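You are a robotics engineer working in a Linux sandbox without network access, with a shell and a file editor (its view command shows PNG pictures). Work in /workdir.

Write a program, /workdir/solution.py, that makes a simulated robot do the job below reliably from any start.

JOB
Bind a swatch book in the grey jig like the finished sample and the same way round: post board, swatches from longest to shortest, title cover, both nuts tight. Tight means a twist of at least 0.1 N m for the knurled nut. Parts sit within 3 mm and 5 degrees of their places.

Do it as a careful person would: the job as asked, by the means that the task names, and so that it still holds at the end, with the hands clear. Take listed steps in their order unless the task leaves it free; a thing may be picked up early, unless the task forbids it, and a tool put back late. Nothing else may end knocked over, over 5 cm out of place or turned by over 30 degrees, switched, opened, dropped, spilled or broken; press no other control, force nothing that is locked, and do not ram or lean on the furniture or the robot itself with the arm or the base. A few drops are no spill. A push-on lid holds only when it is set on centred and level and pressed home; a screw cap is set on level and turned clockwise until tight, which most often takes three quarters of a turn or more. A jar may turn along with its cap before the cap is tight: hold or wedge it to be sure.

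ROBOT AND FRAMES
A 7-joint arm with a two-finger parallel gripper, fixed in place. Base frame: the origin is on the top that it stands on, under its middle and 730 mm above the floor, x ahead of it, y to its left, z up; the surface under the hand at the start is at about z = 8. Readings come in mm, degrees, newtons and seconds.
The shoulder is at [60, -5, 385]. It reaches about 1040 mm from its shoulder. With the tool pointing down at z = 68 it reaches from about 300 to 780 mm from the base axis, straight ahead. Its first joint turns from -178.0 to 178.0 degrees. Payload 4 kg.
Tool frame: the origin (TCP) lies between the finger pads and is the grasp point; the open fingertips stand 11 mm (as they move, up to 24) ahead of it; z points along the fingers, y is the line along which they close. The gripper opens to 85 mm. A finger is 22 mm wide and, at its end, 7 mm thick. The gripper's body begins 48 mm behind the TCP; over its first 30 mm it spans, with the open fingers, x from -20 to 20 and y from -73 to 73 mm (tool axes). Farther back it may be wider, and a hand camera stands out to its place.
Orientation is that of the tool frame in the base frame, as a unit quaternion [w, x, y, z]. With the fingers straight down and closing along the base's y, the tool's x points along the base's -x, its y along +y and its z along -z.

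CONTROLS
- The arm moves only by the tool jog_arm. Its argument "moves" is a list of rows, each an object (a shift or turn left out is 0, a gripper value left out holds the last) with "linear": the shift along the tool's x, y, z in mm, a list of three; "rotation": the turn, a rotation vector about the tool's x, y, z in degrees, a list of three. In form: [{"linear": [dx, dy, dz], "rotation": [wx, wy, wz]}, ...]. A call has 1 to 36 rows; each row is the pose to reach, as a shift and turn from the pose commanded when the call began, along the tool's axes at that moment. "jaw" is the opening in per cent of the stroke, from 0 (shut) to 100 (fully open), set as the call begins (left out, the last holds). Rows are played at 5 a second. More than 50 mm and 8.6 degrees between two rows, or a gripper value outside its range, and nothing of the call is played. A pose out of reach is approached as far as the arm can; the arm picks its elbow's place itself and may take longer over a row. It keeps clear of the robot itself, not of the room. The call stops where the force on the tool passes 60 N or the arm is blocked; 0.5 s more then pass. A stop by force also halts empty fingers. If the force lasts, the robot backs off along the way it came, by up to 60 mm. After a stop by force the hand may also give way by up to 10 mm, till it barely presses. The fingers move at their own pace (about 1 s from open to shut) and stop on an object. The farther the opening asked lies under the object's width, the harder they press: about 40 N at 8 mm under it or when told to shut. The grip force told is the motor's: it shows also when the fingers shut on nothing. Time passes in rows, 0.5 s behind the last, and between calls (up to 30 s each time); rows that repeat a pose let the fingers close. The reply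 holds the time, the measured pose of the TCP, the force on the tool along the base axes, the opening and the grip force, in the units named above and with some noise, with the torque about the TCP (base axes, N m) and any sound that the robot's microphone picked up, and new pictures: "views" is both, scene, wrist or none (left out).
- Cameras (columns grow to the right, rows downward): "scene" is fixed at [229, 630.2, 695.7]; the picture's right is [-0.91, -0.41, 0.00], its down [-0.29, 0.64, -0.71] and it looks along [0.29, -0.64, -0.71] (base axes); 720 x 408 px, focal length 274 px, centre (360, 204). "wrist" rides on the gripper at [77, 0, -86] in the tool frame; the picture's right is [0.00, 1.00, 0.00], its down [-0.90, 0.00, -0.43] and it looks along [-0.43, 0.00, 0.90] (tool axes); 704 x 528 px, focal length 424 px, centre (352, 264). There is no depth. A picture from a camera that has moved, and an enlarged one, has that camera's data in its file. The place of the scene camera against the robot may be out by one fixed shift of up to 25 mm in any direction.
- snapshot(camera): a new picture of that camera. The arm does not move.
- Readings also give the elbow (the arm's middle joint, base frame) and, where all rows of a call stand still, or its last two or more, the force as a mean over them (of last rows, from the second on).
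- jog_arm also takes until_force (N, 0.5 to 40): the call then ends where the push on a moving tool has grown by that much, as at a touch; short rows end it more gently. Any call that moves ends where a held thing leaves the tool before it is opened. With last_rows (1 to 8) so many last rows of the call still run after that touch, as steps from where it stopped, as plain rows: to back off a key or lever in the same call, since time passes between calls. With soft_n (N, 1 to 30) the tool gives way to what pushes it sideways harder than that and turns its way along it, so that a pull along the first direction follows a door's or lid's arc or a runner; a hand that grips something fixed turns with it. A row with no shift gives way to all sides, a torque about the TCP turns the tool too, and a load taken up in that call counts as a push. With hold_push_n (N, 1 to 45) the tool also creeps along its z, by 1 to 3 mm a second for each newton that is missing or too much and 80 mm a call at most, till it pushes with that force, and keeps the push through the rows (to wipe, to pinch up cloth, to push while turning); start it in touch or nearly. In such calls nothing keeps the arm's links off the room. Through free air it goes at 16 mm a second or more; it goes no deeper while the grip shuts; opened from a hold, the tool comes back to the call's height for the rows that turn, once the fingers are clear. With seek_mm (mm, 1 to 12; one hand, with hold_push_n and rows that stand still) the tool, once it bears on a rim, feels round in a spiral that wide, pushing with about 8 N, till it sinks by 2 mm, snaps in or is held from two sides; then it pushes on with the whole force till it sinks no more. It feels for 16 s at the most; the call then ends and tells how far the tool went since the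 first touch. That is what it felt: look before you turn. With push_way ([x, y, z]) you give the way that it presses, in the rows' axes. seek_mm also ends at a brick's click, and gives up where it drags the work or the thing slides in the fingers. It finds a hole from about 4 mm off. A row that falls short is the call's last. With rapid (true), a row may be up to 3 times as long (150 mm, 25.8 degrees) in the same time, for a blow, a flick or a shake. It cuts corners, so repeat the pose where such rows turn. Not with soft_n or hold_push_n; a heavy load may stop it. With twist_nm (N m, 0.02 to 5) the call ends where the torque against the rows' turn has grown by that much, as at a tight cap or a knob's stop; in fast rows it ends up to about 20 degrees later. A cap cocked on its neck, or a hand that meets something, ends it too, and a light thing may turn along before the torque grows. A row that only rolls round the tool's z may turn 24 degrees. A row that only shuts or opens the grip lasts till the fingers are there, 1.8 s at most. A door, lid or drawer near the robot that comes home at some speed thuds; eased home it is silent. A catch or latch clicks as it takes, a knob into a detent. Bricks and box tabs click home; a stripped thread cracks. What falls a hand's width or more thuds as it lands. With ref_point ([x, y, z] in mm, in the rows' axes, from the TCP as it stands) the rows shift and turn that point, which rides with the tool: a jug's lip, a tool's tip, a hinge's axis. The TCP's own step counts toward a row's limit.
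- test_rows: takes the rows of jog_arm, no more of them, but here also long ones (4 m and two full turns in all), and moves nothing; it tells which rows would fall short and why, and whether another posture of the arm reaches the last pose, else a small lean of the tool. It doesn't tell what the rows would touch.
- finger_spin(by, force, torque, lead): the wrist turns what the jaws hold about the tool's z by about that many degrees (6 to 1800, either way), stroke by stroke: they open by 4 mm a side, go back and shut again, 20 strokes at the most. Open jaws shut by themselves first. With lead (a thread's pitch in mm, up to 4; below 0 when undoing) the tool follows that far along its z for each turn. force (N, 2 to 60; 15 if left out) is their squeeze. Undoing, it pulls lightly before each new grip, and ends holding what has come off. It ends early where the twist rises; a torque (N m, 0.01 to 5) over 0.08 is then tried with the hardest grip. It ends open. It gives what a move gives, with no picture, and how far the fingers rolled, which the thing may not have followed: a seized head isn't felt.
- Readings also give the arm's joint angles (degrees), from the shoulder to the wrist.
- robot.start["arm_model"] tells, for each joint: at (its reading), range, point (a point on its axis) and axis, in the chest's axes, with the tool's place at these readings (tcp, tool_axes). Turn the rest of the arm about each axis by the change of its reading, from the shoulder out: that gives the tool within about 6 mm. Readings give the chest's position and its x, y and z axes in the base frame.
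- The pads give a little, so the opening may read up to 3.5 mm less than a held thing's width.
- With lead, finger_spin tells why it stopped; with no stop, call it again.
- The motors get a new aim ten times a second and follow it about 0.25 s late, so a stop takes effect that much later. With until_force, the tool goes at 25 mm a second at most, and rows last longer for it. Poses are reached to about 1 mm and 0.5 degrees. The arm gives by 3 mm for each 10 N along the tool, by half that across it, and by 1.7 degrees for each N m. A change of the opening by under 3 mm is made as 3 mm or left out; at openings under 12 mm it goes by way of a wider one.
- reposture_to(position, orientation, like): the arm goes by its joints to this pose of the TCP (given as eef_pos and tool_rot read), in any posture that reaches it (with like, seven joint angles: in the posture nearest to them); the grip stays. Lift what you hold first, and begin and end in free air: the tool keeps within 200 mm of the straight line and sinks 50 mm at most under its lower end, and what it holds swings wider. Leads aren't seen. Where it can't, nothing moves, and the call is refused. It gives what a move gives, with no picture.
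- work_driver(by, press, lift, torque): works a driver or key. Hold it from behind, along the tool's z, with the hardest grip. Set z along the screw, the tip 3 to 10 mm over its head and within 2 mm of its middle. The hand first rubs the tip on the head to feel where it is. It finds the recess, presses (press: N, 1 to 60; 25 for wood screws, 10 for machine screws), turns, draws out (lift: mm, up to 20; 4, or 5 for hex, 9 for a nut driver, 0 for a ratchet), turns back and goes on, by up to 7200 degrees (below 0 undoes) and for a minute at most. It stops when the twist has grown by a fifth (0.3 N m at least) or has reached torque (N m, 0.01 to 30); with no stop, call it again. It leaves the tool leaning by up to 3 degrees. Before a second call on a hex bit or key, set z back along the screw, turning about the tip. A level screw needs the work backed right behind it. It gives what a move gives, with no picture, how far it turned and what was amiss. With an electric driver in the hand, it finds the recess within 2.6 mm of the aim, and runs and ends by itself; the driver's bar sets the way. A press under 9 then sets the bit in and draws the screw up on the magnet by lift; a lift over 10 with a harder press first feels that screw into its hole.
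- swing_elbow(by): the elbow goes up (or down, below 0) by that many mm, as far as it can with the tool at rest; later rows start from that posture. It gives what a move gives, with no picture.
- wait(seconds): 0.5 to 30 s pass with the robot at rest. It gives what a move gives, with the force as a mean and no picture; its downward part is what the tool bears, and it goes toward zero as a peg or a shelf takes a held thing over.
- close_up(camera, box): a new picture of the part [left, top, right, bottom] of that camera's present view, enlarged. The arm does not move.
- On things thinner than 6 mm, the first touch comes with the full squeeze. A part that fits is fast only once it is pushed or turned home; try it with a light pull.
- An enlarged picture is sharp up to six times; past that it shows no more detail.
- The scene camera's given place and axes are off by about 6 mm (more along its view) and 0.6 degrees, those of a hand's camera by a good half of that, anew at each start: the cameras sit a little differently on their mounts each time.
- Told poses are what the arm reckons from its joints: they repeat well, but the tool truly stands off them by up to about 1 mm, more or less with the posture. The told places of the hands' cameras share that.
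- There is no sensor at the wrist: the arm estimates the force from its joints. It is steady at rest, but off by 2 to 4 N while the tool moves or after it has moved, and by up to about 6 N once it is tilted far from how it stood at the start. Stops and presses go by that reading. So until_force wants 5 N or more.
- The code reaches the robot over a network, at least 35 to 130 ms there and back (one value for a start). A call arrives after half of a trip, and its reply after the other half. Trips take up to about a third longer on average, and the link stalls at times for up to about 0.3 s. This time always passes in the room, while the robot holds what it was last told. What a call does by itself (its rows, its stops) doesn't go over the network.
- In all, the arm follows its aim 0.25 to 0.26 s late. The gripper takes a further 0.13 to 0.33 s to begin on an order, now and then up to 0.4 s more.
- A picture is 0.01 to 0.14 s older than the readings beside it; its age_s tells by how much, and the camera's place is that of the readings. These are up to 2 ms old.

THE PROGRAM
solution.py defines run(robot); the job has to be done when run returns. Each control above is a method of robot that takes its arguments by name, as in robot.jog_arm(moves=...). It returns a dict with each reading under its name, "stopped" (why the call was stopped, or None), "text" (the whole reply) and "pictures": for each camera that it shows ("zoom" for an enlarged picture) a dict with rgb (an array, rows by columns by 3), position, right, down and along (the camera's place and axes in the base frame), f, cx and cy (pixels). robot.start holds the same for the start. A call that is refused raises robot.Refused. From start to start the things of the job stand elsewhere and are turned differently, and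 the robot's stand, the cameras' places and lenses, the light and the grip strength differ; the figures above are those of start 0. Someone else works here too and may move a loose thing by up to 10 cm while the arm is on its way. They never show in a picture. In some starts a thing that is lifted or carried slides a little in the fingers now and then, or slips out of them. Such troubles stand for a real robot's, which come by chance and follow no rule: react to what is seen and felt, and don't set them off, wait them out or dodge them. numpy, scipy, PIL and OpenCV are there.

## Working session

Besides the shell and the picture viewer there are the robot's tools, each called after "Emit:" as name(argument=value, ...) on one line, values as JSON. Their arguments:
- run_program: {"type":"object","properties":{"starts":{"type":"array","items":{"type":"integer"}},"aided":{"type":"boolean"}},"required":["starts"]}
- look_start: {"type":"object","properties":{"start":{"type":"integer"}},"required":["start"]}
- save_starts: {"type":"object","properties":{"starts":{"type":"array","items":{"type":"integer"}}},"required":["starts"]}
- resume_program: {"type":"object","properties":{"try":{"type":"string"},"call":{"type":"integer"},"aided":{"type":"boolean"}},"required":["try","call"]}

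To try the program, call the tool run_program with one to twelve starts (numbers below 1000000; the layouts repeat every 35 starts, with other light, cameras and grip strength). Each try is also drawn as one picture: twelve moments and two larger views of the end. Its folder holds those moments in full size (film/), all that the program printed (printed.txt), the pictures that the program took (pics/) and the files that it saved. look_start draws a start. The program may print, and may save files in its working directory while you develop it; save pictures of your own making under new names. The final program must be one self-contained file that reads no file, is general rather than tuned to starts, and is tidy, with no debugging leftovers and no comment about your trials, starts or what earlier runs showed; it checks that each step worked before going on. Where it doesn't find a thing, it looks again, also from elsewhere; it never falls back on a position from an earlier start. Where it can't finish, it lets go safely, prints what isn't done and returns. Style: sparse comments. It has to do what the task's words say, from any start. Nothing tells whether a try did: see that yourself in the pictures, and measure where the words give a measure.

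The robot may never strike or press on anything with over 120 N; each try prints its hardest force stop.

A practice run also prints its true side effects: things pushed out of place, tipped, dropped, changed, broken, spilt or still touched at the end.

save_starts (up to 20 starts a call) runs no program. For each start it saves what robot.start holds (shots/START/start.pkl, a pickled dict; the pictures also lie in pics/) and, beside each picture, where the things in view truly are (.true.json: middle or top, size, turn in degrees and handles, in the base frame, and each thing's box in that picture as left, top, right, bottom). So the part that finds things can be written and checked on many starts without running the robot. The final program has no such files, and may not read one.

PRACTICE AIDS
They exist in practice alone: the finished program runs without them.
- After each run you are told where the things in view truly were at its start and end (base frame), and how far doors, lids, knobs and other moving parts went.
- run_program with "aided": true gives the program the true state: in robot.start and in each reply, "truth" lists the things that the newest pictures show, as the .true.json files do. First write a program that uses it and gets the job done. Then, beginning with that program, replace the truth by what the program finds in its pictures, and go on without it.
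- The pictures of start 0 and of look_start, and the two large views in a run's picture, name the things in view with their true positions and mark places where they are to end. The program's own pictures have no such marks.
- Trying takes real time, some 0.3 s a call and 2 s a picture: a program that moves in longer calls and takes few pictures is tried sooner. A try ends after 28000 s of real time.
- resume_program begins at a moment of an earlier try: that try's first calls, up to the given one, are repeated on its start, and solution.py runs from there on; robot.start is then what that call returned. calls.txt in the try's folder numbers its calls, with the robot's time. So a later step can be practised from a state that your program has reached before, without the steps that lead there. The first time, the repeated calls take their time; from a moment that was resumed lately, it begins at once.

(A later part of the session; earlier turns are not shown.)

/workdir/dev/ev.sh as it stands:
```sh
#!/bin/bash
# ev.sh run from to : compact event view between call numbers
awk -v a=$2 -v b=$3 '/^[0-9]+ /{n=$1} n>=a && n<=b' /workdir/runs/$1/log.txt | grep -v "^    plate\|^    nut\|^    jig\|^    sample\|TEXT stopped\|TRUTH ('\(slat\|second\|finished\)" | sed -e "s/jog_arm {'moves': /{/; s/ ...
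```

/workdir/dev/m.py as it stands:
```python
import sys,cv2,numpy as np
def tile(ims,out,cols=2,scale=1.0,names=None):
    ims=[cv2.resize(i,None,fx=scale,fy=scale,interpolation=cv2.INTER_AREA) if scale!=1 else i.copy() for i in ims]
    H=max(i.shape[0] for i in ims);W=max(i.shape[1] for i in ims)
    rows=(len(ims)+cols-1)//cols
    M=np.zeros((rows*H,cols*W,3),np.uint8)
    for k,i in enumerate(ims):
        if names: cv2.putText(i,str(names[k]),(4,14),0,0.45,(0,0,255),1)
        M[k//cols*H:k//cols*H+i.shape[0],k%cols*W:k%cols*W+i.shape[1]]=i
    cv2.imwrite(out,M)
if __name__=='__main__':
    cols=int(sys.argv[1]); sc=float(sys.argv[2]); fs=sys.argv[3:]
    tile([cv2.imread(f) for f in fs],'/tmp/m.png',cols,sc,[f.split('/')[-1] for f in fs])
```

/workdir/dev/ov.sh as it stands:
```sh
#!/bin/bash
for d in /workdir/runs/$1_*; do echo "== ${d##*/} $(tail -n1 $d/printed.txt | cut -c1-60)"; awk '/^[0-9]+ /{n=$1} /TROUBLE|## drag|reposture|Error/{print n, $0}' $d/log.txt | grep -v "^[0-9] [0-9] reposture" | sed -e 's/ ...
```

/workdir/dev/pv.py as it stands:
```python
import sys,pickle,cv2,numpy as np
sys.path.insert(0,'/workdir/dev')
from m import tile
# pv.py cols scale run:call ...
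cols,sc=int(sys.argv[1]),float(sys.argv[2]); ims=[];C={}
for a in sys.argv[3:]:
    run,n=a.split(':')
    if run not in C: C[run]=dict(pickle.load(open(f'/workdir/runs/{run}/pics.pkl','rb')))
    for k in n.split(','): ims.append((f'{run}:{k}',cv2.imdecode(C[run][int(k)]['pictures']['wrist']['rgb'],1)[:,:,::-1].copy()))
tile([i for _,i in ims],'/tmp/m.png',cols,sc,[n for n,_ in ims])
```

Emit:
run_program(starts=[1,2,10,12,13,14,15,16,17,18,19,20], aided=true)

```text
start 1: the program ran to its end; ended at 1232 s after 444 calls; force stops 0; side effects: none; picture: runs/023_start1/film.png
truly, at the start (base frame, mm): post board middle [526.0, 297.0, 31.0], turned -20.0 degrees; paper swatch middle [315.0, 115.0, 10.0], turned -171.0 degrees; paper swatch middle [769.0, 232.0, 10.0], turned 168.0 degrees; paper swatch middle [287.0, 280.0, 10.0], turned -171.0 degrees; paper swatch middle [734.0, 68.0, 10.0], turned 168.0 degrees; paper swatch middle [329.0, 32.0, 10.0], turned -171.0 degrees; paper swatch middle [786.0, 314.0, 10.0], turned 168.0 degrees; paper swatch middle [751.0, 150.0, 10.0], turned 168.0 degrees; title cover middle [301.0, 198.0, 10.0], turned -171.0 degrees; knurled nut middle [650.0, -107.0, 6.0], turned 72.0 degrees; knurled nut middle [279.0, 359.0, 6.0], turned -96.0 degrees; finished sample middle [517.0, -36.0, 37.0], turned 171.0 degrees; slat rest middle [308.0, 156.0, 4.0], turned -171.0 degrees; slat rest middle [572.0, 331.0, 4.0], turned 173.0 degrees; second left window handle middle [285.0, -229.0, 447.0], turned to 0.0 degrees (shut 0.0, open 90.0); slat rest middle [760.0, 191.0, 4.0], turned 168.0 degrees
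truly, at the end (base frame, mm): post board middle [530.0, 140.0, 31.0], turned 180.0 degrees; paper swatch middle [535.0, 140.0, 13.0], turned 180.0 degrees; paper swatch middle [540.0, 140.0, 18.0], turned 179.0 degrees; paper swatch middle [545.0, 140.0, 22.0], turned 180.0 degrees; paper swatch middle [549.0, 140.0, 27.0], turned 180.0 degrees; paper swatch middle [554.0, 140.0, 31.0], turned 180.0 degrees; paper swatch middle [559.0, 140.0, 36.0], turned 180.0 degrees; paper swatch middle [564.0, 140.0, 40.0], turned 180.0 degrees; title cover middle [570.0, 140.0, 44.0], turned 180.0 degrees; knurled nut middle [601.0, 125.0, 51.0], turned -176.0 degrees; knurled nut middle [539.0, 125.0, 51.0], turned -121.0 degrees; finished sample middle [517.0, -36.0, 37.0], turned 171.0 degrees; slat rest middle [572.0, 331.0, 4.0], turned 173.0 degrees; slat rest middle [760.0, 189.0, 4.0], turned 168.0 degrees; slat rest middle [308.0, 156.0, 4.0], turned -171.0 degrees
truly, parts that move: second left window handle turns from 0 (shut) to 90 (open) degrees: 0 at the start, 0 to 0 on the way, 0 at the end; second left window sash turns from 0 (shut) to 80 (open) degrees: 0 at the start, 0 to 0 on the way, 0 at the end
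The swatch book is bound and both nuts are tight.

start 2: the program ran to its end; ended at 929 s after 307 calls; force stops 0; side effects: none; picture: runs/023_start2/film.png
truly, at the start (base frame, mm): post board middle [545.0, 303.0, 31.0], turned 145.0 degrees; paper swatch middle [307.0, 115.0, 10.0], turned -162.0 degrees; paper swatch middle [736.0, 248.0, 10.0], turned 180.0 degrees; paper swatch middle [255.0, 275.0, 10.0], turned -162.0 degrees; paper swatch middle [735.0, 80.0, 10.0], turned 180.0 degrees; paper swatch middle [333.0, 35.0, 10.0], turned -162.0 degrees; paper swatch middle [736.0, 332.0, 10.0], turned 180.0 degrees; paper swatch middle [736.0, 164.0, 10.0], turned 180.0 degrees; title cover middle [281.0, 195.0, 10.0], turned -162.0 degrees; knurled nut middle [332.0, 381.0, 6.0], turned 112.0 degrees; knurled nut middle [553.0, 76.0, 6.0], turned -84.0 degrees; finished sample middle [536.0, -16.0, 37.0], turned 167.0 degrees; second left window handle middle [285.0, -229.0, 447.0], turned to 0.0 degrees (shut 0.0, open 90.0); second left window sash middle [539.0, -303.0, 585.0], turned to 0.0 degrees (shut 0.0, open 80.0)
truly, at the end (base frame, mm): post board middle [530.0, 140.0, 31.0], turned 180.0 degrees; paper swatch middle [535.0, 140.0, 13.0], turned -180.0 degrees; paper swatch middle [540.0, 140.0, 18.0], turned -180.0 degrees; paper swatch middle [545.0, 140.0, 22.0], turned -180.0 degrees; paper swatch middle [551.0, 140.0, 27.0], turned 180.0 degrees; paper swatch middle [555.0, 140.0, 31.0], turned -180.0 degrees; paper swatch middle [561.0, 140.0, 36.0], turned -180.0 degrees; paper swatch middle [565.0, 141.0, 40.0], turned 180.0 degrees; title cover middle [571.0, 140.0, 44.0], turned 180.0 degrees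; knurled nut middle [539.0, 125.0, 51.0], turned 49.0 degrees; knurled nut middle [601.0, 125.0, 51.0], turned -165.0 degrees; finished sample middle [536.0, -16.0, 37.0], turned 167.0 degrees; slat rest middle [529.0, 322.0, 4.0], turned 175.0 degrees; slat rest middle [736.0, 206.0, 4.0], turned 180.0 degrees; slat rest middle [294.0, 155.0, 4.0], turned -162.0 degrees
truly, parts that move: second left window handle turns from 0 (shut) to 90 (open) degrees: 0 at the start, 0 to 0 on the way, 0 at the end; second left window sash turns from 0 (shut) to 80 (open) degrees: 0 at the start, 0 to 0 on the way, 0 at the end
The swatch book is bound and both nuts are tight.

start 10: the program ran to its end; ended at 838 s after 270 calls; force stops 0; side effects: none; picture: runs/023_start10/film.png
truly, at the start (base frame, mm): post board middle [520.0, 281.0, 31.0], turned -172.0 degrees; paper swatch middle [271.0, 141.0, 10.0], turned 159.0 degrees; paper swatch middle [736.0, 194.0, 10.0], turned -177.0 degrees; paper swatch middle [331.0, 298.0, 10.0], turned 159.0 degrees; paper swatch middle [745.0, 26.0, 10.0], turned -177.0 degrees; paper swatch middle [241.0, 63.0, 10.0], turned 159.0 degrees; paper swatch middle [732.0, 278.0, 10.0], turned -177.0 degrees; paper swatch middle [741.0, 110.0, 10.0], turned -177.0 degrees; title cover middle [301.0, 220.0, 10.0], turned 159.0 degrees; knurled nut middle [495.0, 204.0, 6.0], turned 2.0 degrees; knurled nut middle [435.0, 85.0, 6.0], turned 93.0 degrees; slat rest middle [508.0, 294.0, 4.0], turned -161.0 degrees; slat rest middle [286.0, 180.0, 4.0], turned 159.0 degrees; slat rest middle [739.0, 152.0, 4.0], turned -177.0 degrees; finished sample middle [526.0, -40.0, 37.0], turned -175.0 degrees
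truly, at the end (base frame, mm): post board middle [530.0, 140.0, 31.0], turned 180.0 degrees; paper swatch middle [534.0, 140.0, 13.0], turned 180.0 degrees; paper swatch middle [539.0, 140.0, 18.0], turned 180.0 degrees; paper swatch middle [545.0, 140.0, 22.0], turned 180.0 degrees; paper swatch middle [550.0, 140.0, 27.0], turned 180.0 degrees; paper swatch middle [555.0, 140.0, 31.0], turned 180.0 degrees; paper swatch middle [559.0, 140.0, 36.0], turned 180.0 degrees; paper swatch middle [565.0, 140.0, 40.0], turned -180.0 degrees; title cover middle [570.0, 140.0, 44.0], turned 180.0 degrees; knurled nut middle [539.0, 125.0, 51.0], turned -69.0 degrees; knurled nut middle [601.0, 125.0, 51.0], turned 43.0 degrees; finished sample middle [526.0, -40.0, 37.0], turned -175.0 degrees; slat rest middle [508.0, 294.0, 4.0], turned -161.0 degrees; slat rest middle [739.0, 152.0, 4.0], turned -177.0 degrees; slat rest middle [286.0, 181.0, 4.0], turned 159.0 degrees
truly, parts that move: second left window sash turns from 0 (shut) to 80 (open) degrees: 0 at the start, 0 to 0 on the way, 0 at the end
The swatch book is bound and both nuts are tight.

start 12: the program ran to its end; ended at 1101 s after 373 calls; force stops 0; side effects: none; picture: runs/023_start12/film.png
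truly, at the start (base frame, mm): post board middle [512.0, 286.0, 31.0], turned 138.0 degrees; paper swatch middle [291.0, 134.0, 10.0], turned 180.0 degrees; paper swatch middle [760.0, 136.0, 10.0], turned 180.0 degrees; paper swatch middle [292.0, 302.0, 10.0], turned 180.0 degrees; paper swatch middle [760.0, -32.0, 10.0], turned 180.0 degrees; paper swatch middle [291.0, 50.0, 10.0], turned 180.0 degrees; paper swatch middle [760.0, 220.0, 10.0], turned 180.0 degrees; paper swatch middle [760.0, 52.0, 10.0], turned 180.0 degrees; title cover middle [291.0, 218.0, 10.0], turned 180.0 degrees; knurled nut middle [436.0, 73.0, 6.0], turned -144.0 degrees; knurled nut middle [651.0, 158.0, 6.0], turned 105.0 degrees; second left window handle middle [285.0, -229.0, 447.0], turned to 0.0 degrees (shut 0.0, open 90.0); finished sample middle [535.0, -48.0, 37.0], turned -169.0 degrees; second left window sash middle [539.0, -303.0, 585.0], turned to 0.0 degrees (shut 0.0, open 80.0)
truly, at the end (base frame, mm): post board middle [530.0, 140.0, 31.0], turned 180.0 degrees; paper swatch middle [535.0, 140.0, 13.0], turned 180.0 degrees; paper swatch middle [541.0, 140.0, 18.0], turned 180.0 degrees; paper swatch middle [545.0, 140.0, 22.0], turned 180.0 degrees; paper swatch middle [550.0, 140.0, 27.0], turned 179.0 degrees; paper swatch middle [556.0, 139.0, 31.0], turned 180.0 degrees; paper swatch middle [561.0, 139.0, 36.0], turned 180.0 degrees; paper swatch middle [566.0, 140.0, 40.0], turned 180.0 degrees; title cover middle [570.0, 139.0, 44.0], turned -180.0 degrees; knurled nut middle [539.0, 125.0, 51.0], turned -114.0 degrees; knurled nut middle [601.0, 125.0, 51.0], turned 61.0 degrees; finished sample middle [535.0, -48.0, 37.0], turned -169.0 degrees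; slat rest middle [559.0, 304.0, 4.0], turned 178.0 degrees; slat rest middle [759.0, 94.0, 4.0], turned 180.0 degrees; slat rest middle [291.0, 176.0, 4.0], turned 180.0 degrees
truly, parts that move: second left window handle turns from 0 (shut) to 90 (open) degrees: 0 at the start, 0 to 0 on the way, 0 at the end; second left window sash turns from 0 (shut) to 80 (open) degrees: 0 at the start, 0 to 0 on the way, 0 at the end
The swatch book is bound and both nuts are tight.

start 13: the program ran to its end; ended at 1206 s after 408 calls; force stops 0; side effects: none; picture: runs/023_start13/film.png
truly, at the start (base frame, mm): post board middle [426.0, 268.0, 28.0], turned 65.0 degrees; paper swatch middle [306.0, 102.0, 10.0], turned -171.0 degrees; paper swatch middle [781.0, 238.0, 10.0], turned 178.0 degrees; paper swatch middle [279.0, 268.0, 10.0], turned -171.0 degrees; paper swatch middle [774.0, 70.0, 10.0], turned 178.0 degrees; paper swatch middle [319.0, 19.0, 10.0], turned -171.0 degrees; paper swatch middle [785.0, 322.0, 10.0], turned 178.0 degrees; paper swatch middle [778.0, 154.0, 10.0], turned 178.0 degrees; title cover middle [292.0, 185.0, 10.0], turned -171.0 degrees; knurled nut middle [619.0, 193.0, 6.0], turned -101.0 degrees; knurled nut middle [562.0, 233.0, 6.0], turned -108.0 degrees; slat rest middle [530.0, 320.0, 4.0], turned -180.0 degrees; slat rest middle [299.0, 144.0, 4.0], turned -171.0 degrees; finished sample middle [521.0, -20.0, 37.0], turned -159.0 degrees; slat rest middle [779.0, 196.0, 4.0], turned 178.0 degrees
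truly, at the end (base frame, mm): post board middle [530.0, 140.0, 31.0], turned 180.0 degrees; paper swatch middle [535.0, 140.0, 13.0], turned 180.0 degrees; paper swatch middle [540.0, 140.0, 18.0], turned -180.0 degrees; paper swatch middle [545.0, 140.0, 22.0], turned 180.0 degrees; paper swatch middle [550.0, 140.0, 27.0], turned -180.0 degrees; paper swatch middle [555.0, 140.0, 31.0], turned -180.0 degrees; paper swatch middle [560.0, 140.0, 36.0], turned 180.0 degrees; paper swatch middle [565.0, 140.0, 40.0], turned -180.0 degrees; title cover middle [571.0, 140.0, 44.0], turned -180.0 degrees; knurled nut middle [601.0, 125.0, 51.0], turned 173.0 degrees; knurled nut middle [539.0, 125.0, 51.0], turned 162.0 degrees; finished sample middle [521.0, -20.0, 37.0], turned -159.0 degrees; slat rest middle [530.0, 320.0, 4.0], turned -180.0 degrees; slat rest middle [299.0, 144.0, 4.0], turned -171.0 degrees; slat rest middle [780.0, 196.0, 4.0], turned 178.0 degrees
truly, parts that move: second left window handle turns from 0 (shut) to 90 (open) degrees: 0 at the start, 0 to 0 on the way, 0 at the end; second left window sash turns from 0 (shut) to 80 (open) degrees: 0 at the start, 0 to 0 on the way, 0 at the end
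The swatch book is bound and both nuts are tight.

start 14: the program ran to its end; ended at 1116 s after 342 calls; force stops 0; side effects: none; picture: runs/023_start14/film.png
truly, at the start (base frame, mm): post board middle [448.0, -40.0, 31.0], turned -161.0 degrees; paper swatch middle [265.0, -208.0, 10.0], turned 179.0 degrees; paper swatch middle [710.0, -46.0, 10.0], turned -178.0 degrees; paper swatch middle [267.0, -40.0, 10.0], turned 179.0 degrees; paper swatch middle [715.0, -214.0, 10.0], turned -178.0 degrees; paper swatch middle [264.0, -292.0, 10.0], turned 179.0 degrees; paper swatch middle [707.0, 38.0, 10.0], turned -178.0 degrees; paper swatch middle [712.0, -130.0, 10.0], turned -178.0 degrees; title cover middle [266.0, -124.0, 10.0], turned 179.0 degrees; knurled nut middle [429.0, 62.0, 6.0], turned 28.0 degrees; knurled nut middle [583.0, 58.0, 6.0], turned -164.0 degrees; second left window handle middle [285.0, -529.0, 447.0], turned to 0.0 degrees (shut 0.0, open 90.0); finished sample middle [630.0, -338.0, 37.0], turned 178.0 degrees; second left window sash middle [539.0, -603.0, 585.0], turned to 0.0 degrees (shut 0.0, open 80.0); slat rest middle [266.0, -166.0, 4.0], turned 179.0 degrees; slat rest middle [502.0, -18.0, 4.0], turned -176.0 degrees
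truly, at the end (base frame, mm): post board middle [530.0, -160.0, 31.0], turned 180.0 degrees; paper swatch middle [535.0, -160.0, 13.0], turned 180.0 degrees; paper swatch middle [540.0, -160.0, 18.0], turned 180.0 degrees; paper swatch middle [546.0, -161.0, 22.0], turned 180.0 degrees; paper swatch middle [551.0, -160.0, 27.0], turned 180.0 degrees; paper swatch middle [556.0, -160.0, 31.0], turned 180.0 degrees; paper swatch middle [561.0, -160.0, 36.0], turned 179.0 degrees; paper swatch middle [566.0, -160.0, 40.0], turned 179.0 degrees; title cover middle [571.0, -160.0, 44.0], turned 179.0 degrees; knurled nut middle [601.0, -175.0, 51.0], turned 88.0 degrees; knurled nut middle [539.0, -175.0, 51.0], turned 163.0 degrees; slat rest middle [507.0, -10.0, 4.0], turned -170.0 degrees; finished sample middle [630.0, -338.0, 37.0], turned 178.0 degrees; slat rest middle [728.0, -86.0, 4.0], turned -178.0 degrees; slat rest middle [266.0, -166.0, 4.0], turned 179.0 degrees
truly, parts that move: second left window handle turns from 0 (shut) to 90 (open) degrees: 0 at the start, 0 to 0 on the way, 0 at the end; second left window sash turns from 0 (shut) to 80 (open) degrees: 0 at the start, 0 to 0 on the way, 0 at the end
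The swatch book is bound and both nuts are tight.

start 15: the program ran to its end; ended at 1210 s after 423 calls; force stops 0; side effects: none; picture: runs/023_start15/film.png
truly, at the start (base frame, mm): post board middle [528.0, 38.0, 31.0], turned 170.0 degrees; paper swatch middle [330.0, -237.0, 10.0], turned -179.0 degrees; paper swatch middle [710.0, -61.0, 10.0], turned -177.0 degrees; paper swatch middle [328.0, -69.0, 10.0], turned -179.0 degrees; paper swatch middle [719.0, -229.0, 10.0], turned -177.0 degrees; paper swatch middle [330.0, -321.0, 10.0], turned -179.0 degrees; paper swatch middle [706.0, 23.0, 10.0], turned -177.0 degrees; paper swatch middle [715.0, -145.0, 10.0], turned -177.0 degrees; title cover middle [329.0, -153.0, 10.0], turned -179.0 degrees; knurled nut middle [563.0, -56.0, 6.0], turned -152.0 degrees; second left window handle middle [285.0, -529.0, 447.0], turned to 0.0 degrees (shut 0.0, open 90.0); slat rest middle [329.0, -195.0, 4.0], turned -179.0 degrees
truly, at the end (base frame, mm): post board middle [530.0, -160.0, 31.0], turned 180.0 degrees; paper swatch middle [535.0, -160.0, 13.0], turned 180.0 degrees; paper swatch middle [540.0, -160.0, 18.0], turned 179.0 degrees; paper swatch middle [545.0, -160.0, 22.0], turned 179.0 degrees; paper swatch middle [550.0, -160.0, 27.0], turned 180.0 degrees; paper swatch middle [555.0, -160.0, 31.0], turned -180.0 degrees; paper swatch middle [560.0, -160.0, 36.0], turned -180.0 degrees; paper swatch middle [565.0, -160.0, 40.0], turned 179.0 degrees; title cover middle [570.0, -160.0, 44.0], turned 179.0 degrees; knurled nut middle [539.0, -175.0, 51.0], turned -78.0 degrees; knurled nut middle [601.0, -175.0, 51.0], turned 171.0 degrees; finished sample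 middle [623.0, -341.0, 37.0], turned -175.0 degrees; slat rest middle [713.0, -103.0, 4.0], turned -177.0 degrees; slat rest middle [329.0, -195.0, 4.0], turned -179.0 degrees; slat rest middle [528.0, 38.0, 4.0], turned 170.0 degrees
truly, parts that move: second left window handle turns from 0 (shut) to 90 (open) degrees: 0 at the start, 0 to 0 on the way, 0 at the end
The swatch book is bound and both nuts are tight.

start 16: the program ran to its end; ended at 1108 s after 397 calls; force stops 0; side effects: none; picture: runs/023_start16/film.png
truly, at the start (base frame, mm): post board middle [463.0, 252.0, 29.0], turned 13.0 degrees; paper swatch middle [207.0, 152.0, 10.0], turned 165.0 degrees; paper swatch middle [702.0, 177.0, 10.0], turned -178.0 degrees; paper swatch middle [250.0, 315.0, 10.0], turned 165.0 degrees; paper swatch middle [709.0, 9.0, 10.0], turned -178.0 degrees; paper swatch middle [185.0, 71.0, 10.0], turned 165.0 degrees; paper swatch middle [699.0, 261.0, 10.0], turned -178.0 degrees; paper swatch middle [706.0, 93.0, 10.0], turned -178.0 degrees; title cover middle [229.0, 233.0, 10.0], turned 165.0 degrees; knurled nut middle [750.0, 347.0, 6.0], turned -5.0 degrees; knurled nut middle [602.0, 307.0, 6.0], turned 172.0 degrees; finished sample middle [456.0, 13.0, 37.0], turned 153.0 degrees; slat rest middle [436.0, 297.0, 4.0], turned -168.0 degrees; slat rest middle [218.0, 193.0, 4.0], turned 165.0 degrees; slat rest middle [704.0, 135.0, 4.0], turned -178.0 degrees
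truly, at the end (base frame, mm): post board middle [480.0, 140.0, 31.0], turned 180.0 degrees; paper swatch middle [485.0, 140.0, 13.0], turned 180.0 degrees; paper swatch middle [490.0, 140.0, 18.0], turned 179.0 degrees; paper swatch middle [495.0, 140.0, 22.0], turned 179.0 degrees; paper swatch middle [500.0, 140.0, 27.0], turned 179.0 degrees; paper swatch middle [505.0, 140.0, 31.0], turned 179.0 degrees; paper swatch middle [510.0, 139.0, 36.0], turned 180.0 degrees; paper swatch middle [515.0, 140.0, 40.0], turned 180.0 degrees; title cover middle [520.0, 140.0, 44.0], turned -180.0 degrees; knurled nut middle [551.0, 125.0, 51.0], turned -45.0 degrees; knurled nut middle [489.0, 125.0, 51.0], turned 133.0 degrees; finished sample middle [456.0, 13.0, 37.0], turned 153.0 degrees; slat rest middle [436.0, 297.0, 4.0], turned -168.0 degrees; slat rest middle [706.0, 131.0, 4.0], turned -178.0 degrees; slat rest middle [217.0, 204.0, 4.0], turned 165.0 degrees
truly, parts that move: second left window sash turns from 0 (shut) to 80 (open) degrees: 0 at the start, 0 to 0 on the way, 0 at the end
The swatch book is bound and both nuts are tight.

start 17: the program ran to its end; ended at 993 s after 351 calls; force stops 0; side effects: none; picture: runs/023_start17/film.png
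truly, at the start (base frame, mm): post board middle [524.0, 240.0, 29.0], turned -26.0 degrees; paper swatch middle [262.0, 113.0, 10.0], turned -179.0 degrees; paper swatch middle [714.0, 131.0, 10.0], turned 174.0 degrees; paper swatch middle [260.0, 281.0, 10.0], turned -179.0 degrees; paper swatch middle [695.0, -36.0, 10.0], turned 174.0 degrees; paper swatch middle [262.0, 29.0, 10.0], turned -179.0 degrees; paper swatch middle [724.0, 215.0, 10.0], turned 174.0 degrees; paper swatch middle [705.0, 48.0, 10.0], turned 174.0 degrees; title cover middle [261.0, 197.0, 10.0], turned -179.0 degrees; knurled nut middle [359.0, 265.0, 6.0], turned -4.0 degrees; knurled nut middle [443.0, 21.0, 6.0], turned 29.0 degrees; finished sample middle [410.0, -90.0, 37.0], turned -178.0 degrees; slat rest middle [709.0, 89.0, 4.0], turned 174.0 degrees; slat rest middle [483.0, 290.0, 4.0], turned 179.0 degrees; slat rest middle [261.0, 155.0, 4.0], turned -179.0 degrees
truly, at the end (base frame, mm): post board middle [480.0, 90.0, 31.0], turned 180.0 degrees; paper swatch middle [485.0, 90.0, 13.0], turned 180.0 degrees; paper swatch middle [490.0, 90.0, 18.0], turned -180.0 degrees; paper swatch middle [495.0, 90.0, 22.0], turned -180.0 degrees; paper swatch middle [500.0, 90.0, 27.0], turned -180.0 degrees; paper swatch middle [505.0, 90.0, 31.0], turned 180.0 degrees; paper swatch middle [510.0, 90.0, 36.0], turned 180.0 degrees; paper swatch middle [516.0, 90.0, 40.0], turned 179.0 degrees; title cover middle [521.0, 90.0, 44.0], turned 179.0 degrees; knurled nut middle [489.0, 75.0, 51.0], turned -56.0 degrees; knurled nut middle [551.0, 75.0, 51.0], turned -1.0 degrees; finished sample middle [410.0, -90.0, 37.0], turned -178.0 degrees; slat rest middle [483.0, 290.0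, 4.0], turned 179.0 degrees; slat rest middle [709.0, 89.0, 4.0], turned 174.0 degrees; slat rest middle [261.0, 153.0, 4.0], turned -179.0 degrees
truly, parts that move: second left window sash turns from 0 (shut) to 80 (open) degrees: 0 at the start, 0 to 0 on the way, 0 at the end
The swatch book is bound and both nuts are tight.

start 18: the program ran to its end; ended at 922 s after 314 calls; force stops 0; side effects: none; picture: runs/023_start18/film.png
truly, at the start (base frame, mm): post board middle [496.0, 303.0, 31.0], turned 165.0 degrees; paper swatch middle [257.0, 139.0, 10.0], turned 180.0 degrees; paper swatch middle [770.0, 184.0, 10.0], turned -176.0 degrees; paper swatch middle [258.0, 307.0, 10.0], turned 180.0 degrees; paper swatch middle [783.0, 16.0, 10.0], turned -176.0 degrees; paper swatch middle [257.0, 55.0, 10.0], turned 180.0 degrees; paper swatch middle [763.0, 267.0, 10.0], turned -176.0 degrees; paper swatch middle [776.0, 100.0, 10.0], turned -176.0 degrees; title cover middle [258.0, 223.0, 10.0], turned 180.0 degrees; knurled nut middle [624.0, 68.0, 6.0], turned -151.0 degrees; knurled nut middle [432.0, -1.0, 6.0], turned -17.0 degrees; second left window handle middle [285.0, -229.0, 447.0], turned to 0.0 degrees (shut 0.0, open 90.0); finished sample middle [574.0, -47.0, 37.0], turned -171.0 degrees; second left window sash middle [539.0, -303.0, 585.0], turned to 0.0 degrees (shut 0.0, open 80.0)
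truly, at the end (base frame, mm): post board middle [530.0, 140.0, 31.0], turned 180.0 degrees; paper swatch middle [535.0, 140.0, 13.0], turned 180.0 degrees; paper swatch middle [540.0, 140.0, 18.0], turned 180.0 degrees; paper swatch middle [545.0, 140.0, 22.0], turned 180.0 degrees; paper swatch middle [550.0, 140.0, 27.0], turned 180.0 degrees; paper swatch middle [555.0, 140.0, 31.0], turned 179.0 degrees; paper swatch middle [560.0, 140.0, 36.0], turned 179.0 degrees; paper swatch middle [565.0, 140.0, 40.0], turned 180.0 degrees; title cover middle [570.0, 140.0, 44.0], turned 180.0 degrees; knurled nut middle [601.0, 125.0, 51.0], turned -171.0 degrees; knurled nut middle [539.0, 125.0, 51.0], turned -29.0 degrees; finished sample middle [574.0, -47.0, 37.0], turned -171.0 degrees; slat rest middle [518.0, 319.0, 4.0], turned -167.0 degrees; slat rest middle [773.0, 142.0, 4.0], turned -176.0 degrees; slat rest middle [258.0, 181.0, 4.0], turned 180.0 degrees
truly, parts that move: second left window handle turns from 0 (shut) to 90 (open) degrees: 0 at the start, 0 to 0 on the way, 0 at the end; second left window sash turns from 0 (shut) to 80 (open) degrees: 0 at the start, 0 to 0 on the way, 0 at the end
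The swatch book is bound and both nuts are tight.

start 19: the program ran to its end; ended at 967 s after 318 calls; force stops 0; side effects: none; picture: runs/023_start19/film.png
truly, at the start (base frame, mm): post board middle [507.0, 167.0, 31.0], turned -82.0 degrees; paper swatch middle [275.0, 171.0, 10.0], turned -174.0 degrees; paper swatch middle [713.0, 166.0, 10.0], turned 175.0 degrees; paper swatch middle [257.0, 338.0, 10.0], turned -174.0 degrees; paper swatch middle [699.0, -2.0, 10.0], turned 175.0 degrees; paper swatch middle [284.0, 87.0, 10.0], turned -174.0 degrees; paper swatch middle [719.0, 249.0, 10.0], turned 175.0 degrees; paper swatch middle [706.0, 82.0, 10.0], turned 175.0 degrees; title cover middle [266.0, 254.0, 10.0], turned -174.0 degrees; knurled nut middle [421.0, 247.0, 6.0], turned -65.0 degrees; knurled nut middle [318.0, 1.0, 6.0], turned -97.0 degrees; slat rest middle [480.0, 320.0, 4.0], turned -180.0 degrees; slat rest middle [271.0, 213.0, 4.0], turned -174.0 degrees
truly, at the end (base frame, mm): post board middle [480.0, 140.0, 31.0], turned 180.0 degrees; paper swatch middle [484.0, 140.0, 13.0], turned 180.0 degrees; paper swatch middle [489.0, 140.0, 18.0], turned 180.0 degrees; paper swatch middle [495.0, 140.0, 22.0], turned 180.0 degrees; paper swatch middle [499.0, 140.0, 27.0], turned -180.0 degrees; paper swatch middle [505.0, 140.0, 31.0], turned 180.0 degrees; paper swatch middle [510.0, 140.0, 36.0], turned 180.0 degrees; paper swatch middle [516.0, 140.0, 40.0], turned 180.0 degrees; title cover middle [520.0, 140.0, 44.0], turned 180.0 degrees; knurled nut middle [489.0, 125.0, 51.0], turned -111.0 degrees; knurled nut middle [551.0, 125.0, 51.0], turned -116.0 degrees; finished sample middle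 [497.0, -27.0, 37.0], turned -165.0 degrees; slat rest middle [480.0, 320.0, 4.0], turned -180.0 degrees; slat rest middle [709.0, 124.0, 4.0], turned 175.0 degrees; slat rest middle [271.0, 213.0, 4.0], turned -174.0 degrees
truly, parts that move: second left window handle turns from 0 (shut) to 90 (open) degrees: 0 at the start, 0 to 0 on the way, 0 at the end; second left window sash turns from 0 (shut) to 80 (open) degrees: 0 at the start, 0 to 0 on the way, 0 at the end
The swatch book is bound and both nuts are tight.

start 20: the program ran to its end; ended at 1001 s after 339 calls; force stops 0; side effects: none; picture: runs/023_start20/film.png
truly, at the start (base frame, mm): post board middle [483.0, 235.0, 27.0], turned 95.0 degrees; paper swatch middle [217.0, 126.0, 10.0], turned 172.0 degrees; paper swatch middle [697.0, 174.0, 10.0], turned -177.0 degrees; paper swatch middle [239.0, 293.0, 10.0], turned 172.0 degrees; paper swatch middle [705.0, 6.0, 10.0], turned -177.0 degrees; paper swatch middle [206.0, 43.0, 10.0], turned 172.0 degrees; paper swatch middle [693.0, 258.0, 10.0], turned -177.0 degrees; paper swatch middle [701.0, 90.0, 10.0], turned -177.0 degrees; title cover middle [228.0, 210.0, 10.0], turned 172.0 degrees; knurled nut middle [592.0, 61.0, 6.0], turned -129.0 degrees; knurled nut middle [445.0, -6.0, 6.0], turned -63.0 degrees; second left window sash middle [489.0, -353.0, 585.0], turned to 0.0 degrees (shut 0.0, open 80.0); second left window handle middle [235.0, -279.0, 447.0], turned to 0.0 degrees (shut 0.0, open 90.0); finished sample middle [418.0, -103.0, 37.0], turned 169.0 degrees
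truly, at the end (base frame, mm): post board middle [480.0, 90.0, 31.0], turned 180.0 degrees; paper swatch middle [485.0, 90.0, 13.0], turned 180.0 degrees; paper swatch middle [490.0, 90.0, 18.0], turned 180.0 degrees; paper swatch middle [495.0, 90.0, 22.0], turned 180.0 degrees; paper swatch middle [500.0, 90.0, 27.0], turned 180.0 degrees; paper swatch middle [505.0, 91.0, 31.0], turned 180.0 degrees; paper swatch middle [511.0, 90.0, 36.0], turned 180.0 degrees; paper swatch middle [515.0, 90.0, 40.0], turned 180.0 degrees; title cover middle [520.0, 90.0, 44.0], turned -180.0 degrees; knurled nut middle [551.0, 75.0, 51.0], turned -122.0 degrees; knurled nut middle [489.0, 75.0, 51.0], turned -58.0 degrees; finished sample middle [418.0, -103.0, 37.0], turned 169.0 degrees; slat rest middle [481.0, 291.0, 4.0], turned -176.0 degrees; slat rest middle [699.0, 132.0, 4.0], turned -177.0 degrees; slat rest middle [223.0, 168.0, 4.0], turned 172.0 degrees
truly, parts that move: second left window sash turns from 0 (shut) to 80 (open) degrees: 0 at the start, 0 to 0 on the way, 0 at the end; second left window handle turns from 0 (shut) to 90 (open) degrees: 0 at the start, 0 to 0 on the way, 0 at the end
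The swatch book is bound and both nuts are tight.
```

```bash
cd /workdir && rm -rf src_v3e && cp -r src src_v3e && bash dev/ov.sh 023
```

```text
== 023_start1 The swatch book is bound and both nuts are tight.
36 purple INJ;88 green INJ;120 yellow INJ;191 red INJ;226 title cover PRETEND flipped;243 title cover the title cover lay face down;274 0 INJ;311 0 the arm fell short;321 reposture;373 reposture;396 1 INJ;
== 023_start10 The swatch book is bound and both nuts are tight.
34 purple INJ;105 yellow INJ;
== 023_start12 The swatch book is bound and both nuts are tight.
94 yellow INJ;144 pink INJ;240 1 INJ;317 1 the nut does not go onto the post;327 reposture;
== 023_start13 The swatch book is bound and both nuts are tight.
52 blue INJ;84 green INJ;136 orange INJ;140 drag [-73.61 42.5 0. ];196 red INJ;231 title cover PRETEND flipped;249 title cover the title cover lay face down;260 title cover SLIP 19:;264 drag [-82.1 -22. 0. ];272 drag [-73.61 42.5 0. ];280 drag [-73.61 42.5 0. ];288 drag [-73.61 42.5 0. ];297 title cover the title cover has moved;308 title cover SLIP 7:;312 drag [-106.25 28.47 0. ];
== 023_start14 The swatch book is bound and both nuts are tight.
53 blue INJ;85 green INJ;119 yellow INJ;155 orange INJ;159 drag [106.25 28.47 0. ];217 red INJ;266 0 INJ;
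== 023_start15 The swatch book is bound and both nuts are tight.
18 post board INJ;65 blue SLIP 11:;74 blue the fingers missed the blue;81 blue something is in the way beside the blue;84 drag [-21.65 12.5 0. ];121 green INJ;130 green the fingers missed the green;142 green SLIP 4:;156 yellow INJ;186 orange SLIP 16:;198 orange INJ;229 pink INJ;325 1 INJ;341 1 INJ;395 reposture;
== 023_start16 The swatch book is bound and both nuts are tight.
55 blue INJ;107 yellow INJ;117 yellow SLIP 5:;147 orange the orange is not properly in the fingers;163 orange INJ;174 orange the orange is not properly in the fingers;189 orange the orange is not properly in the fingers;204 orange the orange is not properly in the fingers;219 orange the orange is not properly in the fingers;234 orange the orange is not properly in the fingers;288 red INJ;
== 023_start17 The swatch book is bound and both nuts are tight.
36 purple INJ;106 yellow INJ;176 red INJ;180 drag [-12.5 21.65 0. ];219 title cover PRETEND flipped;224 title cover the title cover has moved;242 title cover the title cover lay face down;253 title cover SLIP 18:;257 drag [-12.5 21.65 0. ];
== 023_start18 The swatch book is bound and both nuts are tight.
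71 green INJ;81 green SLIP 6:;132 orange INJ;183 red INJ;213 title cover INJ;219 title cover the title cover has moved;
== 023_start19 The swatch book is bound and both nuts are tight.
18 post board INJ;48 purple INJ;118 yellow INJ;170 pink INJ;202 red INJ;206 drag [ 6.47 24.15 0. ];
== 023_start2 The swatch book is bound and both nuts are tight.
54 blue INJ;180 title cover INJ;243 1 INJ;259 1 INJ;
== 023_start20 The swatch book is bound and both nuts are tight.
19 post board INJ;53 purple INJ;62 purple the fingers missed the purple;151 orange INJ;221 title cover INJ;238 title cover the title cover lay face down;290 1 the nut has moved;
```

```bash
cd /workdir && awk '/^[0-9]+ /{n=$1} n>=138 && n<=252' runs/023_start16/log.txt | grep -v "^[0-9]* jog_arm\|TEXT\|TRUTH" | cut -c1-170 | head -90
```

```text
    plate yellow swatch  [519.77 140.12  25.35   0.16  -0.02  -0.43] 0.8 [0.84, 0.93, 0.95, 0.95, 0.65, 0.0] 0.98
## seated yellow swatch [-0.79 -0.12  0.85  0.16 -0.02 -0.37] 0.8
## grip orange swatch [  1.59   0.    18.6  180.    32.     0.  ] 4.1
    plate orange swatch  [200.35  67.01   8.62  -0.07   0.07 -14.99] 0.97 [0.95, 0.93, 0.95, 0.95, 0.94, 0.0] 0.97
## hover orange swatch [200.35  67.01   8.62  -0.07   0.07 -14.99] 0.97
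## grip orange swatch [ -4.41   0.    18.6  180.    32.     0.  ] 3.9
    plate orange swatch  [200.23  67.33   7.76  -0.02   0.08 -14.97] 0.96 [0.94, 0.91, 0.95, 0.95, 0.94, 0.0] 0.96
## close orange swatch [200.23  67.33   7.76  -0.02   0.08 -14.97] 0.96
## held orange swatch [ -3.9    0.02  19.84 179.74  32.47  -0.55] 0.13
## TROUBLE ('orange swatch',) the orange swatch is not properly in the fingers
    plate orange swatch  [197.19  66.08   6.99   0.09  -0.03 -15.21] 0.76 [0.84, 0.0, 0.88, 0.94, 0.88, 0.0] 0.98
    plate yellow swatch  [197.04  66.03   6.65   0.14  -0.02 -15.21] 0.4 [0.84, 0.0, 0.89, 0.94, 0.88, 0.0] 0.27
## grip orange swatch [  1.59   0.    18.6  180.    32.     0.  ] 4.1
    plate orange swatch  [198.53  66.32   8.61  -0.1   -0.04 -15.26] 0.97 [0.95, 0.92, 0.95, 0.95, 0.94, 0.0] 0.97
## hover orange swatch [198.53  66.32   8.61  -0.1   -0.04 -15.26] 0.97
## grip orange swatch [  1.59   0.    18.6  180.    32.     0.  ] 4.1
    plate orange swatch  [198.06  66.96   8.07  -0.1    0.07 -15.26] 0.96 [0.94, 0.93, 0.95, 0.95, 0.94, 0.0] 0.95
## close orange swatch [198.06  66.96   8.07  -0.1    0.07 -15.26] 0.96
## TROUBLE ('orange swatch',) the arm stopped: INJECTED the held thing left the tool
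    plate orange swatch  [198.34  66.59   8.13  -0.07   0.07 -15.23] 0.79 [0.9, 0.0, 0.87, 0.92, 0.94, 0.0] 0.97
    plate yellow swatch  [198.34  66.59   8.14  -0.12   0.11 -15.23] 0.4 [0.89, 0.0, 0.86, 0.92, 0.94, 0.0] 0.26
## grip orange swatch [  1.59   0.    18.6  180.    32.     0.  ] 4.1
    plate orange swatch  [199.2   66.48   8.46  -0.01  -0.05 -15.23] 0.97 [0.94, 0.92, 0.95, 0.95, 0.94, 0.0] 0.97
## hover orange swatch [199.2   66.48   8.46  -0.01  -0.05 -15.23] 0.97
## grip orange swatch [  1.59   0.    18.6  180.    32.     0.  ] 4.1
    plate orange swatch  [198.6   66.78   7.92  -0.03   0.11 -15.26] 0.96 [0.94, 0.92, 0.95, 0.95, 0.94, 0.0] 0.95
## close orange swatch [198.6   66.78   7.92  -0.03   0.11 -15.26] 0.96
## held orange swatch [   3.76   -0.79   20.08 -179.6    32.86   -0.25] 0.09
## TROUBLE ('orange swatch',) the orange swatch is not properly in the fingers
    plate orange swatch  [198.34  66.39   8.01  -0.04   0.05 -15.11] 0.79 [0.89, 0.0, 0.87, 0.92, 0.94, 0.0] 0.97
    plate yellow swatch  [198.28  66.4    7.94  -0.07   0.09 -15.12] 0.4 [0.89, 0.0, 0.87, 0.92, 0.94, 0.0] 0.25
## grip orange swatch [  1.59   0.    18.6  180.    32.     0.  ] 4.1
    plate orange swatch  [199.18  66.1    8.54  -0.18   0.04 -15.12] 0.97 [0.94, 0.92, 0.95, 0.95, 0.94, 0.0] 0.97
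## hover orange swatch [199.18  66.1    8.54  -0.18   0.04 -15.12] 0.97
## grip orange swatch [  1.59   0.    18.6  180.    32.     0.  ] 4.1
    plate orange swatch  [198.67  66.59   8.08  -0.08   0.07 -15.11] 0.96 [0.94, 0.92, 0.95, 0.95, 0.94, 0.0] 0.96
## close orange swatch [198.67  66.59   8.08  -0.08   0.07 -15.11] 0.96
## held orange swatch [  2.97  -0.35  19.47 179.86  32.92  -0.3 ] 0.11
## TROUBLE ('orange swatch',) the orange swatch is not properly in the fingers
    plate orange swatch  [198.55  64.98   8.31  -0.05   0.04 -14.77] 0.79 [0.89, 0.0, 0.86, 0.92, 0.94, 0.0] 0.97
    plate yellow swatch  [198.58  64.97   8.35  -0.11   0.06 -14.75] 0.43 [0.89, 0.0, 0.86, 0.92, 0.94, 0.0] 0.29
## grip orange swatch [  1.59   0.    18.6  180.    32.     0.  ] 4.1
    plate orange swatch  [199.49  64.61   8.44  -0.15  -0.04 -14.82] 0.97 [0.95, 0.93, 0.95, 0.95, 0.94, 0.0] 0.97
## hover orange swatch [199.49  64.61   8.44  -0.15  -0.04 -14.82] 0.97
## grip orange swatch [ -4.41   0.    18.6  180.    32.     0.  ] 4.0
    plate orange swatch  [199.03  65.2    7.82  -0.08   0.08 -14.81] 0.94 [0.94, 0.91, 0.95, 0.95, 0.91, 0.0] 0.95
## close orange swatch [199.03  65.2    7.82  -0.08   0.08 -14.81] 0.94
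## held orange swatch [  -2.08   -0.37   18.58 -179.81   31.89   -0.11] 0.1
## TROUBLE ('orange swatch',) the orange swatch is not properly in the fingers
    plate orange swatch  [196.99  66.05   7.15   0.14   0.01 -14.69] 0.76 [0.8, 0.0, 0.89, 0.94, 0.88, 0.0] 0.98
    plate yellow swatch  [196.82  65.99   6.77   0.2    0.01 -14.68] 0.44 [0.8, 0.0, 0.89, 0.94, 0.88, 0.0] 0.33
## grip orange swatch [  1.59   0.    18.6  180.    32.     0.  ] 4.1
    plate orange swatch  [198.07  66.15   8.58  -0.12  -0.03 -14.81] 0.97 [0.95, 0.91, 0.95, 0.95, 0.94, 0.0] 0.97
## hover orange swatch [198.07  66.15   8.58  -0.12  -0.03 -14.81] 0.97
## grip orange swatch [  1.59   0.    18.6  180.    32.     0.  ] 4.1
    plate orange swatch  [197.81  66.45   7.87  -0.01   0.1  -14.8 ] 0.96 [0.94, 0.92, 0.95, 0.95, 0.94, 0.0] 0.95
## close orange swatch [197.81  66.45   7.87  -0.01   0.1  -14.8 ] 0.96
## held orange swatch [  2.53  -0.26  18.43 179.98  32.85   0.04] 0.11
## TROUBLE ('orange swatch',) the orange swatch is not properly in the fingers
    plate orange swatch  [197.89  65.34   8.2   -0.09   0.07 -14.53] 0.79 [0.9, 0.0, 0.87, 0.93, 0.94, 0.0] 0.97
    plate yellow swatch  [197.85  65.34   8.16  -0.13   0.1  -14.52] 0.41 [0.9, 0.0, 0.87, 0.93, 0.94, 0.0] 0.26
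## grip orange swatch [  1.59   0.    18.6  180.    32.     0.  ] 4.1
    plate orange swatch  [198.55  65.16   8.56  -0.07   0.04 -14.54] 0.97 [0.94, 0.92, 0.95, 0.95, 0.94, 0.0] 0.97
## hover orange swatch [198.55  65.16   8.56  -0.07   0.04 -14.54] 0.97
## grip orange swatch [  1.59   0.    18.6  180.    32.     0.  ] 4.1
    plate orange swatch  [198.32  65.45   7.89  -0.09   0.08 -14.54] 0.96 [0.94, 0.91, 0.95, 0.95, 0.94, 0.0] 0.95
## close orange swatch [198.32  65.45   7.89  -0.09   0.08 -14.54] 0.96
## held orange swatch [   2.21    0.2    19.44 -179.81   32.88    0.17] 0.1
## TROUBLE ('orange swatch',) the orange swatch is not properly in the fingers
    plate orange swatch  [199.06  65.92   8.08  -0.09   0.09 -14.56] 0.79 [0.9, 0.0, 0.87, 0.93, 0.94, 0.0] 0.97
    plate yellow swatch  [199.08  65.92   8.13  -0.13   0.14 -14.58] 0.43 [0.89, 0.0, 0.87, 0.93, 0.94, 0.0] 0.29
## grip orange swatch [ -4.41   0.    18.6  180.    32.     0.  ] 4.0
    plate orange swatch  [200.12  65.59   8.23  -0.13   0.03 -14.59] 0.97 [0.94, 0.92, 0.95, 0.95, 0.94, 0.0] 0.97
## hover orange swatch [200.12  65.59   8.23  -0.13   0.03 -14.59] 0.97
## grip orange swatch [ -4.41   0.    18.6  180.    32.     0.  ] 3.8
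    plate orange swatch  [199.66  65.9    8.04  -0.05   0.09 -14.59] 0.96 [0.94, 0.9, 0.95, 0.95, 0.94, 0.0] 0.96
## close orange swatch [199.66  65.9    8.04  -0.05   0.09 -14.59] 0.96
    plate orange swatch  [490.49 202.74  82.51  -0.31   0.12  -0.09] 0.77 [0.94, 0.72, 0.84, 0.89, 0.94, 0.0] 0.75
    plate orange swatch  [490.48 202.74  82.51  -0.3    0.12  -0.09] 0.76 [0.94, 0.69, 0.84, 0.89, 0.94, 0.0] 0.75
## held orange swatch [ -4.09  -0.1   18.93 179.8   32.33  -0.13] 0.77
## posts [-0.3  -0.23  0.    0.    0.   -0.17] 0.81 [-0.84 -0.89  0.01 -0.    0.   -0.39] 0.93 45
    plate orange swatch  [519.92 139.12  59.02  -0.15   0.16  -0.64] 0.83 [0.94, 0.91, 0.87, 0.91, 0.88, 0.0] 0.81
## held orange swatch [ -4.12  -0.08  18.88 179.67  32.26  -0.1 ] 0.83
```

```bash
cd /workdir && bash dev/ev.sh 023_start16 144 148 | head; bash dev/ev.sh 023_start16 246 251 | grep " V}"; python3 dev/pv.py 2 1 023_start16:147,249
```

```text
144 {1} [196.6, 68.5, 25.9] F [-4, -2, -0.7] w 66.0 0.0 
145 {5, jaw: 56.9} [196, 68.4, 27.1] F [-0.8, -2.2, 2] w 53.9 36.2 
146 {6} [195.9, 68.8, 101.4] F [-3.1, -1.9, -3.8] w 53.9 35.8 
147 {17, V} [486.6, 202.6, 103.7] F [-0.7, -2.7, -0.6] w 53.9 36.0 
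 T ('paper swatch', (124, 54, 4)) ([474, 203, 85], 179, 14, [68, 102])
 T ('title cover', (94, 54, 3)) ([228, 237, 10], 165, 0, [8, 11])
## held orange swatch [ -3.9 0.02 19.84 179.74 32.47 -0.55] 0.13
## TROUBLE ('orange swatch',) the orange swatch is not properly in the fingers
148 {15} [195.3, 67.5, 56.6] F [-1.6, -2, 0.5] w 53.9 35.7 
249 {17, V} [486.4, 202.4, 101.3] F [-2, -2, -1.5] w 53.9 31.8 
251 {4, V} [515.9, 139.2, 77.7] F [-2, -3.7, 0.5] w 53.9 31.9 
```

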